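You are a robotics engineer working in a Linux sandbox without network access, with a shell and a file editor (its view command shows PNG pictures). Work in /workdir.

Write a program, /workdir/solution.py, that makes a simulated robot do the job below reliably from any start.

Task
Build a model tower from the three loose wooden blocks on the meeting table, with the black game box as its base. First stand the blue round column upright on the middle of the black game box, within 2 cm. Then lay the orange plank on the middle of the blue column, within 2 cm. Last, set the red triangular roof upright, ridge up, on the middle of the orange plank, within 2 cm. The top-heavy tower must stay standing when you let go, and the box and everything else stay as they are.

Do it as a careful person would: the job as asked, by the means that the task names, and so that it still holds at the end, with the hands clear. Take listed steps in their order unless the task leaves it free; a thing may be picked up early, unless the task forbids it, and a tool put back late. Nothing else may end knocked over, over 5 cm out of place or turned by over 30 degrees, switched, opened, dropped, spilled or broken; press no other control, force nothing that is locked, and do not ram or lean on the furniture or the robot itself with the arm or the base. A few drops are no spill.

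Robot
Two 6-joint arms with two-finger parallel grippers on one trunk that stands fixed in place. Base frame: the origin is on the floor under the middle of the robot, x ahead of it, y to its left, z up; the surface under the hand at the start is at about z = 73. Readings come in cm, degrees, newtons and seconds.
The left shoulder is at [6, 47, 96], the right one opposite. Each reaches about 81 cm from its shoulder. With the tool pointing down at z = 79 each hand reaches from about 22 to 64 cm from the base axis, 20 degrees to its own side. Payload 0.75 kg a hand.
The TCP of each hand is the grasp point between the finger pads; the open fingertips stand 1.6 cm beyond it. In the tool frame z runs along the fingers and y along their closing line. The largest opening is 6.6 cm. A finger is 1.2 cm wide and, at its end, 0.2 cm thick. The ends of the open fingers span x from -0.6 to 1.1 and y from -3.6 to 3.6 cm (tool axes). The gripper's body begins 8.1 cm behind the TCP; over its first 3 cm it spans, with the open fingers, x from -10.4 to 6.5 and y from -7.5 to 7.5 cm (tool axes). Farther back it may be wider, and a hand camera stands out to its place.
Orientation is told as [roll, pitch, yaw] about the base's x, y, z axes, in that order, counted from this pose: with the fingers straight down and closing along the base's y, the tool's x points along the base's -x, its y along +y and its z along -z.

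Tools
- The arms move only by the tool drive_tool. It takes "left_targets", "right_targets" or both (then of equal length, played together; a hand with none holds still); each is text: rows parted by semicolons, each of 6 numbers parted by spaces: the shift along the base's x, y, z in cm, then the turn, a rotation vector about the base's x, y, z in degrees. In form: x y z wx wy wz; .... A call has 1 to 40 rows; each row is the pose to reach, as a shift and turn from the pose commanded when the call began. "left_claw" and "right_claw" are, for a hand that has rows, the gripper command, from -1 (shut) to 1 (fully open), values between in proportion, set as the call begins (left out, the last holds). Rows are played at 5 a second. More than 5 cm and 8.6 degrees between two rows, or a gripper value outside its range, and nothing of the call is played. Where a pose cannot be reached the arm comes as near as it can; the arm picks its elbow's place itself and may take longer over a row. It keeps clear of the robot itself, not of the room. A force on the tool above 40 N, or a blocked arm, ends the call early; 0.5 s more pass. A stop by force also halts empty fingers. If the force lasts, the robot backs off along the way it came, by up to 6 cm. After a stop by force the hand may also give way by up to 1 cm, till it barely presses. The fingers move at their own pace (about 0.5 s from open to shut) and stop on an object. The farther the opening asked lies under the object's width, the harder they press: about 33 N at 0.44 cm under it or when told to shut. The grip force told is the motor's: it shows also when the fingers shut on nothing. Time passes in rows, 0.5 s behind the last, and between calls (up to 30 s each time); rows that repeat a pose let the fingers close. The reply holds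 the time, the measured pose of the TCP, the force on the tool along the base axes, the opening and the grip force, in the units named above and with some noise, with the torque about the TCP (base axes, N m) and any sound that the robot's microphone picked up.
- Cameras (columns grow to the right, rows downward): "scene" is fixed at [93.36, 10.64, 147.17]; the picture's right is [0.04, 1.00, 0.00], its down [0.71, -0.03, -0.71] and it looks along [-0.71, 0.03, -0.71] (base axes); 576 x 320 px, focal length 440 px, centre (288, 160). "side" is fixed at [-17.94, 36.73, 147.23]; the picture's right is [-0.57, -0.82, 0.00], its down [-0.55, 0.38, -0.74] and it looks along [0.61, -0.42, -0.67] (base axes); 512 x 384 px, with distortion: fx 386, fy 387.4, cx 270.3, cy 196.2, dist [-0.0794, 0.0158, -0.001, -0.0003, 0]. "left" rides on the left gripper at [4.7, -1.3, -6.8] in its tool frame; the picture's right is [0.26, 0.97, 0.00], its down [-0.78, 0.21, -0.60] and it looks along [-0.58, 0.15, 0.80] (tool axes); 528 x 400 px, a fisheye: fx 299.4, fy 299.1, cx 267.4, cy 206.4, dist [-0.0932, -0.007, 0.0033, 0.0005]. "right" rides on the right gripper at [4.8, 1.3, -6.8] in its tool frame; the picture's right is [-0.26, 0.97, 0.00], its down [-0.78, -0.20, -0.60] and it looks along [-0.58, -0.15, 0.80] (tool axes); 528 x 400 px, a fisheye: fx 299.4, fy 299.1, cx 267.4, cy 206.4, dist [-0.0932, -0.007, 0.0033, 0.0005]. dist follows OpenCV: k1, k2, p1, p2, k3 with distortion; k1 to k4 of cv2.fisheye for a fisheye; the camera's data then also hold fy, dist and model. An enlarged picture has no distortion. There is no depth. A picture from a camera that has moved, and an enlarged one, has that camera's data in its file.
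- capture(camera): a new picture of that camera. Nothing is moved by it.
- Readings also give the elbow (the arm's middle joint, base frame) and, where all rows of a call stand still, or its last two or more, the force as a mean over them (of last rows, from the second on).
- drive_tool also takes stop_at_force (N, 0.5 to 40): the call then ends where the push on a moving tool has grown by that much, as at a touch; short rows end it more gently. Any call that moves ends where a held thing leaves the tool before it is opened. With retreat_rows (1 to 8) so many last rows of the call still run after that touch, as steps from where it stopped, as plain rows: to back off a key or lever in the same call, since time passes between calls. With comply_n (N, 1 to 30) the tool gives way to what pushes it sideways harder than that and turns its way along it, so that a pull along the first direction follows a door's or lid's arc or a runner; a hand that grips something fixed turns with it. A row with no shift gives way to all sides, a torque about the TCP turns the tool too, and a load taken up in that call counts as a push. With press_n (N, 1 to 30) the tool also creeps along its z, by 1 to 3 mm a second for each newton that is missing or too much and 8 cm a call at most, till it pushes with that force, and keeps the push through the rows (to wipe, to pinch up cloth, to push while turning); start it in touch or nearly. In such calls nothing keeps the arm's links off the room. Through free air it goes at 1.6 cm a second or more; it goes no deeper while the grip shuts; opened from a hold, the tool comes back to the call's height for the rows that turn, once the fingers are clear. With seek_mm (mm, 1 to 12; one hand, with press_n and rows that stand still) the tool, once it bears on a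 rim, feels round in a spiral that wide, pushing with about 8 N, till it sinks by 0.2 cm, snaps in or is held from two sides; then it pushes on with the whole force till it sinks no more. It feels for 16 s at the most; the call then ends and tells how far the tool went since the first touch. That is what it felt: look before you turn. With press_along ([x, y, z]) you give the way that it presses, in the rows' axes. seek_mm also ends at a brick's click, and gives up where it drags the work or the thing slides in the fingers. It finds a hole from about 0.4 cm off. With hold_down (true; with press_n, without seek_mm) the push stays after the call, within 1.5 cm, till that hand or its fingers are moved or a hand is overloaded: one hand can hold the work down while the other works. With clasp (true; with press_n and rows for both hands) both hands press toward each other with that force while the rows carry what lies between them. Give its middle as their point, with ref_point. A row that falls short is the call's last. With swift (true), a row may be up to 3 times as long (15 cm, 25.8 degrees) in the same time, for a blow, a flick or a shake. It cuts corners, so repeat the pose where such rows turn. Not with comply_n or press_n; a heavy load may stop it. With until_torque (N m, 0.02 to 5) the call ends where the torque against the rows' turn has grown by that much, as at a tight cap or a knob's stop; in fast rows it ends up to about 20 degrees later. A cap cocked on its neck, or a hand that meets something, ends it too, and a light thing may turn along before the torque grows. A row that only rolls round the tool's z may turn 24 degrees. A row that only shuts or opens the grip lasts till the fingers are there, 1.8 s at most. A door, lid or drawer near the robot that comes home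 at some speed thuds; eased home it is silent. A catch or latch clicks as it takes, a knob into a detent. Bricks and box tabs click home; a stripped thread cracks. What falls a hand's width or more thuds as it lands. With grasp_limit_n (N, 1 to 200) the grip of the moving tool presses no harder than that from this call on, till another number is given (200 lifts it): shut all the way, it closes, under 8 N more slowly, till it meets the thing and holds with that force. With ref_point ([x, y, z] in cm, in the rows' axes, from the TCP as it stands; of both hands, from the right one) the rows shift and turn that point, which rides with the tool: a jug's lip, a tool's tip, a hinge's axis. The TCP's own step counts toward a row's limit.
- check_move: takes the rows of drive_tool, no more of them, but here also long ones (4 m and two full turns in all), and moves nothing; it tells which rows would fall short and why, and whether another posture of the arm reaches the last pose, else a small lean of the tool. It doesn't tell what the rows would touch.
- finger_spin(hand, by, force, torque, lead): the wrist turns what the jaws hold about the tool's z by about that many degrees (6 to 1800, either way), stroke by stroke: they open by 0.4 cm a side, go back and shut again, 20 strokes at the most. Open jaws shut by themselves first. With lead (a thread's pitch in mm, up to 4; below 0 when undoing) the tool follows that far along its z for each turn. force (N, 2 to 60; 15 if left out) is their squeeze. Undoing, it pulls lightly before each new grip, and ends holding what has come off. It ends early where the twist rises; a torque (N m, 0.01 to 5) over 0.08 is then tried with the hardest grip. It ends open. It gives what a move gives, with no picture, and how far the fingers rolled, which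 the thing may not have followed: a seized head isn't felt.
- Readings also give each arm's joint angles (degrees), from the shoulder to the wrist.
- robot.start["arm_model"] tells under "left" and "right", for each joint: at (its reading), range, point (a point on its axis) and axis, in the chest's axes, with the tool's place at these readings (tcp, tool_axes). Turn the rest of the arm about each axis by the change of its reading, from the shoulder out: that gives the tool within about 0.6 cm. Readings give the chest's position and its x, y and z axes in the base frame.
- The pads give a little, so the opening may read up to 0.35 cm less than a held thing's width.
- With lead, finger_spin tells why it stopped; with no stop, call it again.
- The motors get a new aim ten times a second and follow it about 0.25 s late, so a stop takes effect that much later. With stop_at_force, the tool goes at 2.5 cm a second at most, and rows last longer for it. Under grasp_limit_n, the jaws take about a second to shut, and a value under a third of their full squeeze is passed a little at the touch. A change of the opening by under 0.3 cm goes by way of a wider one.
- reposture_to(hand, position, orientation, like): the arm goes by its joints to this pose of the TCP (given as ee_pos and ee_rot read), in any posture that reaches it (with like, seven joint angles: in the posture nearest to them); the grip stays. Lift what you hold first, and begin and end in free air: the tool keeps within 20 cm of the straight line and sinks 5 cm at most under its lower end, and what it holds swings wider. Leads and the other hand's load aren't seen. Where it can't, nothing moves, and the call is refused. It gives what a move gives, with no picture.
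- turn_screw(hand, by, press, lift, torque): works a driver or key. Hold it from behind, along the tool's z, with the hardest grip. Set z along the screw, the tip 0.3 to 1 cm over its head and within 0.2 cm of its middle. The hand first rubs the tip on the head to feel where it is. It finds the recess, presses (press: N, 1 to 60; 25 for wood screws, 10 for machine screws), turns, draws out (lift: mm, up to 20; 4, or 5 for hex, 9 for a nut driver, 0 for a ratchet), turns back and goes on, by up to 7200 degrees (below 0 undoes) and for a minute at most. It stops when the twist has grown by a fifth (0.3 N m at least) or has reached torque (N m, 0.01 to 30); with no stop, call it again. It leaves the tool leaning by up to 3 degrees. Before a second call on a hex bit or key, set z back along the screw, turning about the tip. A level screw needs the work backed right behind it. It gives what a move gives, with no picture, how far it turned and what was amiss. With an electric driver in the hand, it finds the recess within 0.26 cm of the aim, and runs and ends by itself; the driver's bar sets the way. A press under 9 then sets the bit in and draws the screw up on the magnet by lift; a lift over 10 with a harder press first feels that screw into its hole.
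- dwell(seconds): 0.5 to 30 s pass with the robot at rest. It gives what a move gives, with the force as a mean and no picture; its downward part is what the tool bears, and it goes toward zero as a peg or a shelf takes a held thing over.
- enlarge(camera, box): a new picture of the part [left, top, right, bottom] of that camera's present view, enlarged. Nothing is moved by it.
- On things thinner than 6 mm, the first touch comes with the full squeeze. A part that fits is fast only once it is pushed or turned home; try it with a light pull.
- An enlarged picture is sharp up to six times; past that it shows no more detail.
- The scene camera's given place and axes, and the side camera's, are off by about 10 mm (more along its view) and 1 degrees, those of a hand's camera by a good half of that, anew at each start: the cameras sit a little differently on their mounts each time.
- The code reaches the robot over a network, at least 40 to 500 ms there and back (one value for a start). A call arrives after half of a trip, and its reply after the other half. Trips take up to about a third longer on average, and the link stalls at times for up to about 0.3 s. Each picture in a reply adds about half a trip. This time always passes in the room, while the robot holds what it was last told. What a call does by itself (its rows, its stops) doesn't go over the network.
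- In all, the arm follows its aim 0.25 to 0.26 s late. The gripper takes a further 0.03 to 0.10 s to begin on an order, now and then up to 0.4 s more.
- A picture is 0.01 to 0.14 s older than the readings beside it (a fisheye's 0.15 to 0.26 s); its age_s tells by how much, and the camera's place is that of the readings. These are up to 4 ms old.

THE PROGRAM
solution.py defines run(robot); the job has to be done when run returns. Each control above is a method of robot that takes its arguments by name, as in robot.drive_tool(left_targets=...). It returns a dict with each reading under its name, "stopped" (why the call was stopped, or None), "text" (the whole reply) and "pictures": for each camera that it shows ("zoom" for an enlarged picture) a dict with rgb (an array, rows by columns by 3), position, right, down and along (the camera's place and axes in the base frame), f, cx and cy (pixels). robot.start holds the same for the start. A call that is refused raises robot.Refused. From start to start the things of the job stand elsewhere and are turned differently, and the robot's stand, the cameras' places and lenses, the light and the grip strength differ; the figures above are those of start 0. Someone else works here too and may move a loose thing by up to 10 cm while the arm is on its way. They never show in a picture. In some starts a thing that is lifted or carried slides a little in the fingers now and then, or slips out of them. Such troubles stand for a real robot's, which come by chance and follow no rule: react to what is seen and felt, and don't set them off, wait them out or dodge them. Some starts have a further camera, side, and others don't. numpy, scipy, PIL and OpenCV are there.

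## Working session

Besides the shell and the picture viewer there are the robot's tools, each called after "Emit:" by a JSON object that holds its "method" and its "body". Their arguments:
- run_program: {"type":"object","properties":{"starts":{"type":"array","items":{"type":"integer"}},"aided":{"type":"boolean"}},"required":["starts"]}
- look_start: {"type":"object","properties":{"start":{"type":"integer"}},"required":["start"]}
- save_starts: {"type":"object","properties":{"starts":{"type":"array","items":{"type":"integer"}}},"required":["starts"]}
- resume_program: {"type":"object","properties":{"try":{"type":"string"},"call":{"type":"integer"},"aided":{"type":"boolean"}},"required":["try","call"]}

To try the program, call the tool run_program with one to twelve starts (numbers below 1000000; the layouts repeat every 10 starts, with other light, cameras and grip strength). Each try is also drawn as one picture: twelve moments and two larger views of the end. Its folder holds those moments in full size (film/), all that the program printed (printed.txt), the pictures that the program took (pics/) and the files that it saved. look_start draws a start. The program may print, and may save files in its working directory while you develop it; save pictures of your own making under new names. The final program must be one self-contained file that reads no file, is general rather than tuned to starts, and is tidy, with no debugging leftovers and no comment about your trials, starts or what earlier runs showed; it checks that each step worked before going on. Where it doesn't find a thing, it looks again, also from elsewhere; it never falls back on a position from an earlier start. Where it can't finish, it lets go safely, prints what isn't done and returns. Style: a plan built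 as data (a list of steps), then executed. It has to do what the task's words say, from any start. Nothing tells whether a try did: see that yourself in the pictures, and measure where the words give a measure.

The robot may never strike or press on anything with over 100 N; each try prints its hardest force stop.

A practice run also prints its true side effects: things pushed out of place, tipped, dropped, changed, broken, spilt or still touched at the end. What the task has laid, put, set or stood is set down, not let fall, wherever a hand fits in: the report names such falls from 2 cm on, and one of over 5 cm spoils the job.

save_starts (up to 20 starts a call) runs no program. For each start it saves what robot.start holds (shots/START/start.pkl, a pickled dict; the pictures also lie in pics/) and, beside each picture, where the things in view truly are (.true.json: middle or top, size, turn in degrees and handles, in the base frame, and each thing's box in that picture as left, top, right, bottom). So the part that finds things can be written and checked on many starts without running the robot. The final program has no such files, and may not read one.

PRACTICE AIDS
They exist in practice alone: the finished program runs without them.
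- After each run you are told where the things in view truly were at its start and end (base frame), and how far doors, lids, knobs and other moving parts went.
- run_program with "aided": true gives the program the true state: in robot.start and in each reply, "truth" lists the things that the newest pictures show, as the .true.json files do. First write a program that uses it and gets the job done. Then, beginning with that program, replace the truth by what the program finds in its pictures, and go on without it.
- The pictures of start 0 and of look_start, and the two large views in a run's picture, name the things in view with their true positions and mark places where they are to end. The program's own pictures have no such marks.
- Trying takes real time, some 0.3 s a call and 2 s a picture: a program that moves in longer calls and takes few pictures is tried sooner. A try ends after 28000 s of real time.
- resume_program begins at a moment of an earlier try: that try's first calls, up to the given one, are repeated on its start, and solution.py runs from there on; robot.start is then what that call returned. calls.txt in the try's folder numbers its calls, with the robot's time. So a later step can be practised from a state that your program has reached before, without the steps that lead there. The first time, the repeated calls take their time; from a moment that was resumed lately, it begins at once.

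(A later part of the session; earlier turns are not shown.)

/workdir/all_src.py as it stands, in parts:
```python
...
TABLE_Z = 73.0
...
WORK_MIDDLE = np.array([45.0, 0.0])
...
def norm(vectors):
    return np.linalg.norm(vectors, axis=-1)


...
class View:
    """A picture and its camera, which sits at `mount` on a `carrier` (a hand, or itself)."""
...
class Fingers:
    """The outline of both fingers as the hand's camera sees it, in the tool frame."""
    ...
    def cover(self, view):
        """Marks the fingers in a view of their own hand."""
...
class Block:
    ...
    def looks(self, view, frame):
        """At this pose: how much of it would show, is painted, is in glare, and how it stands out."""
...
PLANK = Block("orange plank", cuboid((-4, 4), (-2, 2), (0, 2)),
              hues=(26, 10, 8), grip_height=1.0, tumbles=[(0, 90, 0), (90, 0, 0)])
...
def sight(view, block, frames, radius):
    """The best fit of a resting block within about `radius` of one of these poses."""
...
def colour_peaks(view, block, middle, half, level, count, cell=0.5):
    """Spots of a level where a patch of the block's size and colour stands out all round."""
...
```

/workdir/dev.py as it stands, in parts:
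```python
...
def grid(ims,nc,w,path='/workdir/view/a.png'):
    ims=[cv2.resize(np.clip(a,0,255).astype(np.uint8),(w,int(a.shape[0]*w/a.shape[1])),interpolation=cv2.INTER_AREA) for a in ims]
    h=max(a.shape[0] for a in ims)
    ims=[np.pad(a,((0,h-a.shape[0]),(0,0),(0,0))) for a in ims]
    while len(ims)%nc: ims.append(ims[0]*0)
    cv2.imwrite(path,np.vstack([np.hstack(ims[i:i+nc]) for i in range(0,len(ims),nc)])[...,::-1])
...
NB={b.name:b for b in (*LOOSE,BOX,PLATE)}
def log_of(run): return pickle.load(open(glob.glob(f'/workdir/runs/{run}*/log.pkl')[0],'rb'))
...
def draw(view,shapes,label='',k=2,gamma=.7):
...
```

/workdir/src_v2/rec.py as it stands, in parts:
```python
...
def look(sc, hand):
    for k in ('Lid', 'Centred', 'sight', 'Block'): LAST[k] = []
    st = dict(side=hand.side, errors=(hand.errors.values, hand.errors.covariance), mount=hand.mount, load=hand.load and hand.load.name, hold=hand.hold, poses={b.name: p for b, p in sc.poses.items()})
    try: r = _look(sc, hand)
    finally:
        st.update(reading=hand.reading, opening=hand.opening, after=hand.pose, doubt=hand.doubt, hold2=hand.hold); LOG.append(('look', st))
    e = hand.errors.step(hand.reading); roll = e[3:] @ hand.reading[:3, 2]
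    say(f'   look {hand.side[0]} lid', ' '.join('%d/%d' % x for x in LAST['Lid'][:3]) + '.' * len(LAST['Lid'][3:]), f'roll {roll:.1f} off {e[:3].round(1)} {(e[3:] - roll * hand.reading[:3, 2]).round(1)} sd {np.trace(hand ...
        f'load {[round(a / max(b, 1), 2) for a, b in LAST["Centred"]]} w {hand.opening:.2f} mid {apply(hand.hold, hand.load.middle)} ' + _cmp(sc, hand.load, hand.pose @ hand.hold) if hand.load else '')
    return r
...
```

```bash
cd /workdir && sed -i 's/load {\[round(a \/ max(b, 1), 2) for a, b in LAST\["Centred"\]\]}/load {[round(float(a \/ max(b, 1)), 2) for a, b in LAST["Centred"][:2]]} max {max(a \/ max(b, 1) for a, b in LAST["Centred"]):.2f} of {len(LAST["Centred"])}/' src/rec.py && for r in 10 15; do echo == $r; grep -E "Trouble|trouble|LEG|LAY|MESS|route|place|vantage|touch_down|sound|survey|inspect.*False" runs/009_start$r/printed.txt | cut -c1-220; done
```

```text
== 10
  0 survey {'me box': ([44.4, 0.7, 77.0], 139, 0), 'd roof': ([26.0, -13.1, 73.0], 42, 0), ' plank': ([49.5, 18.1, 73.0], 46, 0), 'column': ([42.4, 24.3, 73.0], 0, 0)} cpu 28
  0 mess trouble neither hand can get at the red roof and take it to its place
  0   route l worst 7.5 top 101
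  1   route r worst 103.6 top 101
  8 survey {'me box': ([44.4, 0.7, 77.0], 139, 0), 'd roof': ([26.0, -13.1, 73.0], 42, 0), ' plank': ([49.5, 18.1, 73.0], 46, 0), 'column': ([42.4, 24.3, 73.0], 0, 0)} cpu 31
  8 mess trouble neither hand can get at the red roof and take it to its place
 14 survey {'me box': ([44.4, 0.7, 77.0], 139, 0), 'd roof': ([26.0, -13.1, 73.0], 42, 0), ' plank': ([49.5, 18.1, 73.0], 46, 0), 'column': ([42.4, 24.3, 73.0], 0, 0)} cpu 33
 14 mess trouble neither hand can get at the red roof and take it to its place
 20 survey {'me box': ([44.4, 0.7, 77.0], 139, 0), 'd roof': ([26.0, -13.1, 73.0], 42, 0), ' plank': ([49.5, 18.1, 73.0], 46, 0), 'column': ([42.4, 24.3, 73.0], 0, 0)} cpu 35
 20 LAY orange plank 7.676835330736572
 20   route l worst 3.8 top 103
 43   place [64.  15.  74.9] yaw -1 lean 53 d 53.0 q [  80.   30. -102.]
 43   route l worst 1.0 top 79
 59    touch_down True gap 0.50 moved [ 0.04  0.03 -0.54 -0.24 -0.32  0.18]
 63 LAY blue column 2.8934210926354056
 63   route l worst 1.5 top 83
 98   place [48.  35.5 74.8] yaw 90 lean 53 d 51.2 q [  42.   86. -141.]
 98   route l worst 0.5 top 80
120    touch_down True gap 0.51 moved [ 0.08 -0.04 -0.7   0.11  0.06 -0.21]
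124   route l worst 0.9 top 101
131 survey {'me box': ([44.4, 0.7, 77.0], 139, 0), 'd roof': ([26.0, -13.1, 73.0], 42, 0), 'column': ([48.2, 37.5, 74.8], -88, 90)} cpu 56
131 =========== MESS DONE
131 LEG blue column left cost 2.2 skew 0 [48.1 35.  74.8] yaw 89 lean 45 d 50.0 q [  38.   79. -139.] 
131   route l worst 0.5 top 103
157   place [44.4  0.5 79.5] yaw 69 lean -45 d 54.4 q [-52.  60. -79.]
157   route l worst 0.5 top 85
178    touch_down True gap 0.36 moved [-0.01 -0.02 -0.32 -0.07  0.17 -0.15]
182   route l worst 0.1 top 99
189 survey {'me box': ([44.4, 0.7, 77.0], 139, 0), 'd roof': ([26.0, -13.1, 73.0], 42, 0), 'column': ([44.3, 0.7, 77.0], 59, 0)} cpu 71
189   route l worst 0.0 top 101
190   route r worst 0.0 top 104
197 survey {'me box': ([44.4, 0.7, 77.0], 139, 0), 'd roof': ([26.0, -13.1, 73.0], 42, 0), 'column': ([44.3, 0.7, 77.0], 59, 0)} cpu 84
197   route r worst 0.0 top 102
198   route l worst 0.6 top 104
205 survey {'me box': ([44.4, 0.7, 77.0], 139, 0), 'd roof': ([26.0, -13.1, 73.0], 42, 0), 'column': ([44.3, 0.7, 77.0], 59, 0)} cpu 106
205   route l worst 1.9 top 101
206   route r worst 0.6 top 104
213 survey {'me box': ([44.4, 0.7, 77.0], 139, 0), 'd roof': ([26.0, -13.1, 73.0], 42, 0), 'column': ([44.3, 0.7, 77.0], 59, 0)} cpu 121
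213   route r worst 2.4 top 101
214   route l worst 0.0 top 103
221 survey {'me box': ([44.4, 0.7, 77.0], 139, 0), 'd roof': ([26.0, -13.1, 73.0], 42, 0), ' plank': ([75.7, -36.0, 73.0], 71, 0), 'column': ([44.3, 0.7, 77.0], 59, 0)} cpu 144
221 LEG orange plank right cost 23.2 skew -32 [ 75.7 -36.   74. ] yaw 39 lean 53 d 57.5 q [ 62.  33. -83.] 
221   route l worst 0.0 top 101
222   route r worst 12.8 top 104
225      inspect orange plank False credit 0.21 shown 1.00 pinch [-5.83  2.75  7.2 ] err [ 12.5  -49.78  -3.  ] tilt 0.0/90
Trouble: the orange plank is not where it was seen.
225   route r worst 12.6 top 101
232 survey {'me box': ([44.4, 0.7, 77.0], 139, 0), 'd roof': ([26.0, -13.1, 73.0], 42, 0), ' plank': ([64.1, 13.0, 77.0], 6, 90), 'column': ([44.3, 0.7, 77.0], 59, 0)} cpu 163
232 LEG orange plank left cost 1.5 skew 0 [63.1 13.1 77. ] yaw -3 lean 45 d 53.9 q [ 53.  30. -75.] 
232   route l worst 0.3 top 103
254   place [44.3  0.4 83. ] yaw 80 lean -44 d 52.0 q [-53.  51. -86.]
254   vantage [-4.82  6.98  0.  ]
254   route l worst 0.2 top 87
258   route l worst 0.1 top 88
275    touch_down True gap -0.06 moved [ 0.02 -0.03 -0.03 -0.11 -0.06 -0.04]
279 LEG red roof right cost 2.2 skew 0 [ 26.  -13.1  74.3] yaw 42 lean -22 d 47.5 q [ 6. 71. 11.] 
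279   route l worst 0.2 top 101
280   route r worst 0.2 top 104
301   place [44.3  0.7 85.1] yaw -103 lean -22 d 54.4 q [ 14.  54. 144.]
301   vantage [-6.51 -1.6   0.  ]
301   route r worst 0.6 top 89
305   route r worst 1.0 top 89
319    touch_down True gap -0.03 moved [ 0.01  0.01 -0.01  0.07 -0.13 -0.06]
323   route r worst 0.6 top 101
330 survey {'me box': ([44.4, 0.7, 77.0], 139, 0), 'column': ([44.3, 0.7, 77.0], 59, 0), ' plank': ([44.3, 0.6, 82.0], -103, 0), 'd roof': ([44.2, 0.6, 84.0], -102, 0)} cpu 172
== 15
  0 survey {'me box': ([36.4, 6.8, 77.0], 128, 0), 'd roof': ([25.9, -17.1, 73.0], 46, 0), ' plank': ([55.2, 19.0, 73.0], 46, 0), 'column': ([42.3, 23.1, 73.0], 0, 0)} cpu 28
  0 mess trouble neither hand can get at the red roof and take it to its place
  0   route l worst 12.5 top 101
  1   route r worst 0.0 top 101
  8 survey {'me box': ([36.4, 6.8, 77.0], 128, 0), 'd roof': ([25.9, -17.1, 73.0], 46, 0), ' plank': ([55.2, 19.0, 73.0], 46, 0), 'column': ([42.3, 23.1, 73.0], 0, 0)} cpu 31
  8 mess trouble neither hand can get at the red roof and take it to its place
 14 survey {'me box': ([36.4, 6.8, 77.0], 128, 0), 'd roof': ([25.9, -17.1, 73.0], 46, 0), ' plank': ([55.2, 19.0, 73.0], 46, 0), 'column': ([42.3, 23.1, 73.0], 0, 0)} cpu 33
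 14 mess trouble neither hand can get at the red roof and take it to its place
 20 survey {'me box': ([36.4, 6.8, 77.0], 128, 0), 'd roof': ([25.9, -17.1, 73.0], 46, 0), ' plank': ([55.2, 19.0, 73.0], 46, 0), 'column': ([42.3, 23.1, 73.0], 0, 0)} cpu 35
 20 LAY orange plank 6.400213993555231
 20   route l worst 0.5 top 104
 35      inspect orange plank False credit 0.44 shown 1.00 pinch [-4.97  0.67  3.92] err [-2.39 -3.1   0.  ] tilt 0.0/0
 36 mess trouble the orange plank is not where it was seen
 36   route l worst 0.7 top 101
 43 survey {'me box': ([36.4, 6.8, 77.0], 128, 0), 'd roof': ([25.9, -17.1, 73.0], 46, 0), ' plank': ([61.7, 24.7, 73.0], 45, 0), 'column': ([42.3, 23.1, 73.0], 0, 0)} cpu 54
 43 LAY orange plank 4.4217669651006934
 43   route l worst 0.6 top 104
 64   place [57.7 24.7 77. ] yaw -135 lean -45 d 52.8 q [53. 63. 68.]
 64   route l worst 1.4 top 81
 81    touch_down True gap 0.50 moved [ 0.11  0.02 -0.48  0.08 -0.2  -0.07]
 85 LAY blue column 6.71992824675036
 85   route l worst 5.1 top 85
109   place None
109 mess trouble there is no place to put the blue column down
109   place [39.  32.7 75.5] yaw -61 lean -32 d 46.1 q [13. 76. 24.]
109   route l worst 1.2 top 83
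131    touch_down True gap 0.53 moved [-0.06  0.03 -0.41  0.15  0.16  0.05]
135   route l worst 0.0 top 101
142 survey {'me box': ([36.4, 6.8, 77.0], 128, 0), 'd roof': ([25.9, -17.1, 73.0], 46, 0), ' plank': ([58.6, 25.6, 77.0], 44, 90), 'column': ([38.7, 32.4, 73.0], -70, 0)} cpu 61
142 LAY blue column 3.013598459698543
142   route l worst 0.0 top 104
163   place [49.9 28.7 75. ] yaw 44 lean 55 d 44.7 q [  69.   62. -136.]
163   route l worst 0.7 top 80
182    touch_down True gap 0.56 moved [ 0.01  0.06 -0.62  0.05  0.04  0.18]
186   route l worst 0.7 top 101
193 survey {'me box': ([36.4, 6.8, 77.0], 128, 0), 'd roof': ([25.9, -17.1, 73.0], 46, 0), ' plank': ([58.6, 25.6, 77.0], 44, 90), 'column': ([51.6, 30.5, 74.8], 32, 90)} cpu 69
193 =========== MESS DONE
193 LEG blue column left cost 2.2 skew 0 [49.8 28.8 74.8] yaw 45 lean 45 d 44.3 q [  60.   54. -129.] 
193   route l worst 0.4 top 104
217   place [36.2  6.6 79.5] yaw 48 lean -44 d 49.7 q [-49.  68. -59.]
217   route l worst 0.5 top 85
238    touch_down True gap 0.37 moved [ 0.03  0.07 -0.42 -0.11 -0.11 -0.19]
242 LEG orange plank left cost 1.5 skew 0 [57.9 24.9 77. ] yaw 45 lean 45 d 52.8 q [  52.   62. -111.] 
242   route l worst 0.3 top 87
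270   place [35.9  6.2 83.2] yaw 47 lean -43 d 50.0 q [-46.  71. -63.]
270   vantage [-0.27  8.48  0.  ]
270   route l worst 0.3 top 87
273   route l worst 0.0 top 89
292    touch_down True gap 0.54 moved [ 0.11 -0.08 -0.58 -0.15 -0.14  0.09]
296 LEG red roof right cost 2.3 skew 0 [ 25.9 -17.1  74.3] yaw 46 lean -22 d 44.2 q [ 3. 66.  6.] 
296   route l worst 0.0 top 101
297   route r worst 0.0 top 104
318   place [36.5  6.7 85.3] yaw -132 lean -21 d 54.7 q [  -5.   53. -163.]
318   vantage [-6.46  1.81  0.  ]
318   route r worst 0.8 top 89
322   route r worst 1.5 top 91
336    touch_down True gap 0.07 moved [ 0.01  0.02 -0.02  0.22 -0.06  0.03]
340   route r worst 1.8 top 101
348 survey {'me box': ([36.4, 6.8, 77.0], 128, 0), 'column': ([36.4, 6.8, 77.0], 38, 0), ' plank': ([36.5, 6.7, 82.0], -132, 0), 'd roof': ([36.6, 6.5, 84.0], -132, 0)} cpu 80
```

View /workdir/runs/009_start10/film.png

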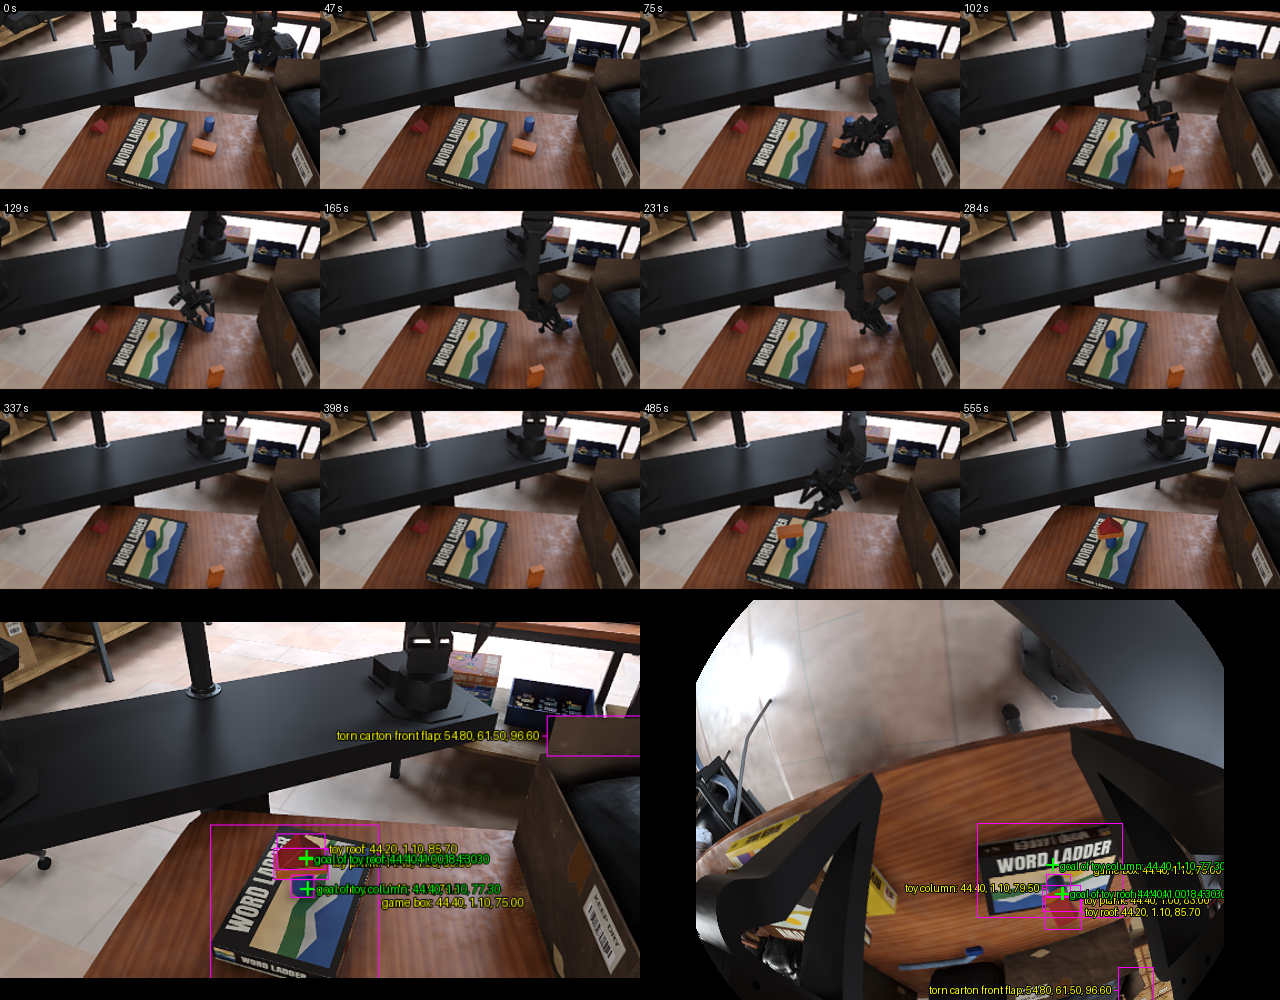

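```bash
cd /workdir && cat >> dev.py <<'E'

def surveys_of(run):
    """for each survey: call, views as they were after it, poses, truth"""
    out=[]; n=0; pics={}; tr={}
    for e in log_of(run):
        if e[0]=='start': pics.update(e[1]['pictures'])
        if e[0]=='call':
            n+=1
            if e[1]=='capture':
                pics.update(e[3]['pictures']); tr.update({t['name']:t for t in e[3].get('truth',[])})
        elif e[0]=='survey':
            P={NB[k]:p for k,p in e[1].items()}; views={k:View(pics[k],c[0]) for k,c in e[2].items()}
            for side,(p,m,o) in zip(('left','right'),e[3]):
                views[side]=View(pics[side],p,mount=m); Fingers(o).cover(views[side])
            for v in views.values(): v.screens=P
            out.append(dict(call=n,views=views,poses=P,truth=dict(tr)))
    return out
E
cat > t_a.py <<'E'
from dev import *
S=surveys_of('009_start10'); f=[s for s in S if s['call']==232][0]['poses'][PLANK]; ims=[]
g=[s for s in S if s['call']==221][0]['poses'][PLANK]
for s in S:
    if s['call'] not in (131,197,221,232): continue
    s['poses'].pop(PLANK,None)
    for k,v in s['views'].items():
        r=sight(v,PLANK,[f],1.05); r2=sight(v,PLANK,[g],1.05)
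        pk=colour_peaks(v,PLANK,WORK_MIDDLE,45,TABLE_Z,8)
        print(s['call'],k,'%.2f'%r.credit,np.array(PLANK.looks(v,r.pose)),'false %.2f'%r2.credit,[round(float(norm(p[:2]-[64.1,13])),1) for p in pk])
        if s['call'] in(131,221): ims.append(draw(v,[(PLANK,r.pose),(PLANK,g)],f"{s['call']} {k}"))
grid(ims,len(ims)//2,620)
E
python t_a.py
```

```text
131 scene 0.72 [1.   1.   0.   1.12] false 0.00 [5.0, 21.1, 55.0, 30.9, 50.1, 42.6, 30.4, 43.4]
131 side 0.57 [1.   1.   0.   0.82] false 0.58 [27.5, 36.9, 18.6, 58.2, 39.1, 47.9, 5.9, 46.8]
131 left 0.39 [1.  1.  0.  0.8] false 0.00 [42.8, 5.2, 38.2, 50.5, 52.9, 59.1, 18.2, 12.1]
131 right 0.66 [1.   1.   0.   0.91] false 0.00 [22.7, 12.9, 58.6, 4.6, 20.0, 38.3, 58.2, 38.9]
197 scene 0.72 [1.   1.   0.   1.09] false 0.00 [5.0, 21.2, 55.0, 50.1, 30.9, 30.4, 42.2, 43.0]
197 side 0.59 [1.   1.   0.   0.83] false 0.58 [28.3, 36.9, 39.1, 58.2, 17.6, 47.9, 5.9, 46.8]
197 left 0.44 [1.   1.   0.   0.81] false 0.03 [44.3, 38.7, 39.1, 4.9, 52.9, 50.0, 11.8, 56.1]
197 right 0.63 [1.   1.   0.   0.87] false 0.00 [9.8, 20.0, 47.7, 39.2, 30.5, 31.6, 58.5, 50.3]
221 scene 0.72 [1.   1.   0.   1.12] false 0.00 [5.0, 21.2, 55.0, 30.7, 42.2, 50.1, 47.9, 43.0]
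221 side 0.60 [1.   1.   0.   0.83] false 0.63 [37.2, 39.1, 23.2, 5.9, 47.5, 18.9, 48.3, 38.8]
221 left 0.00 [0. 0. 0. 0.] false 0.00 [32.6, 33.7, 36.8, 26.0, 32.5, 8.3, 18.2, 32.7]
221 right 0.60 [1.   1.   0.   0.87] false 0.00 [22.7, 13.3, 58.2, 37.4, 20.5, 4.6, 58.2, 39.3]
232 scene 0.72 [1.   1.   0.   1.18] false 0.00 [5.0, 21.2, 55.0, 30.9, 50.1, 42.2, 43.0, 11.9]
232 side 0.58 [1.   1.   0.   0.83] false 0.50 [48.9, 28.1, 39.1, 18.9, 56.9, 5.9, 32.3, 48.7]
232 left 0.33 [1.   1.   0.   0.78] false 0.00 [4.9, 39.2, 34.3, 56.0, 43.0, 49.8, 50.4, 11.8]
232 right 0.58 [1.   1.   0.   0.88] false 0.00 [22.5, 13.3, 37.4, 58.2, 20.5, 3.9, 58.2, 38.4]
```

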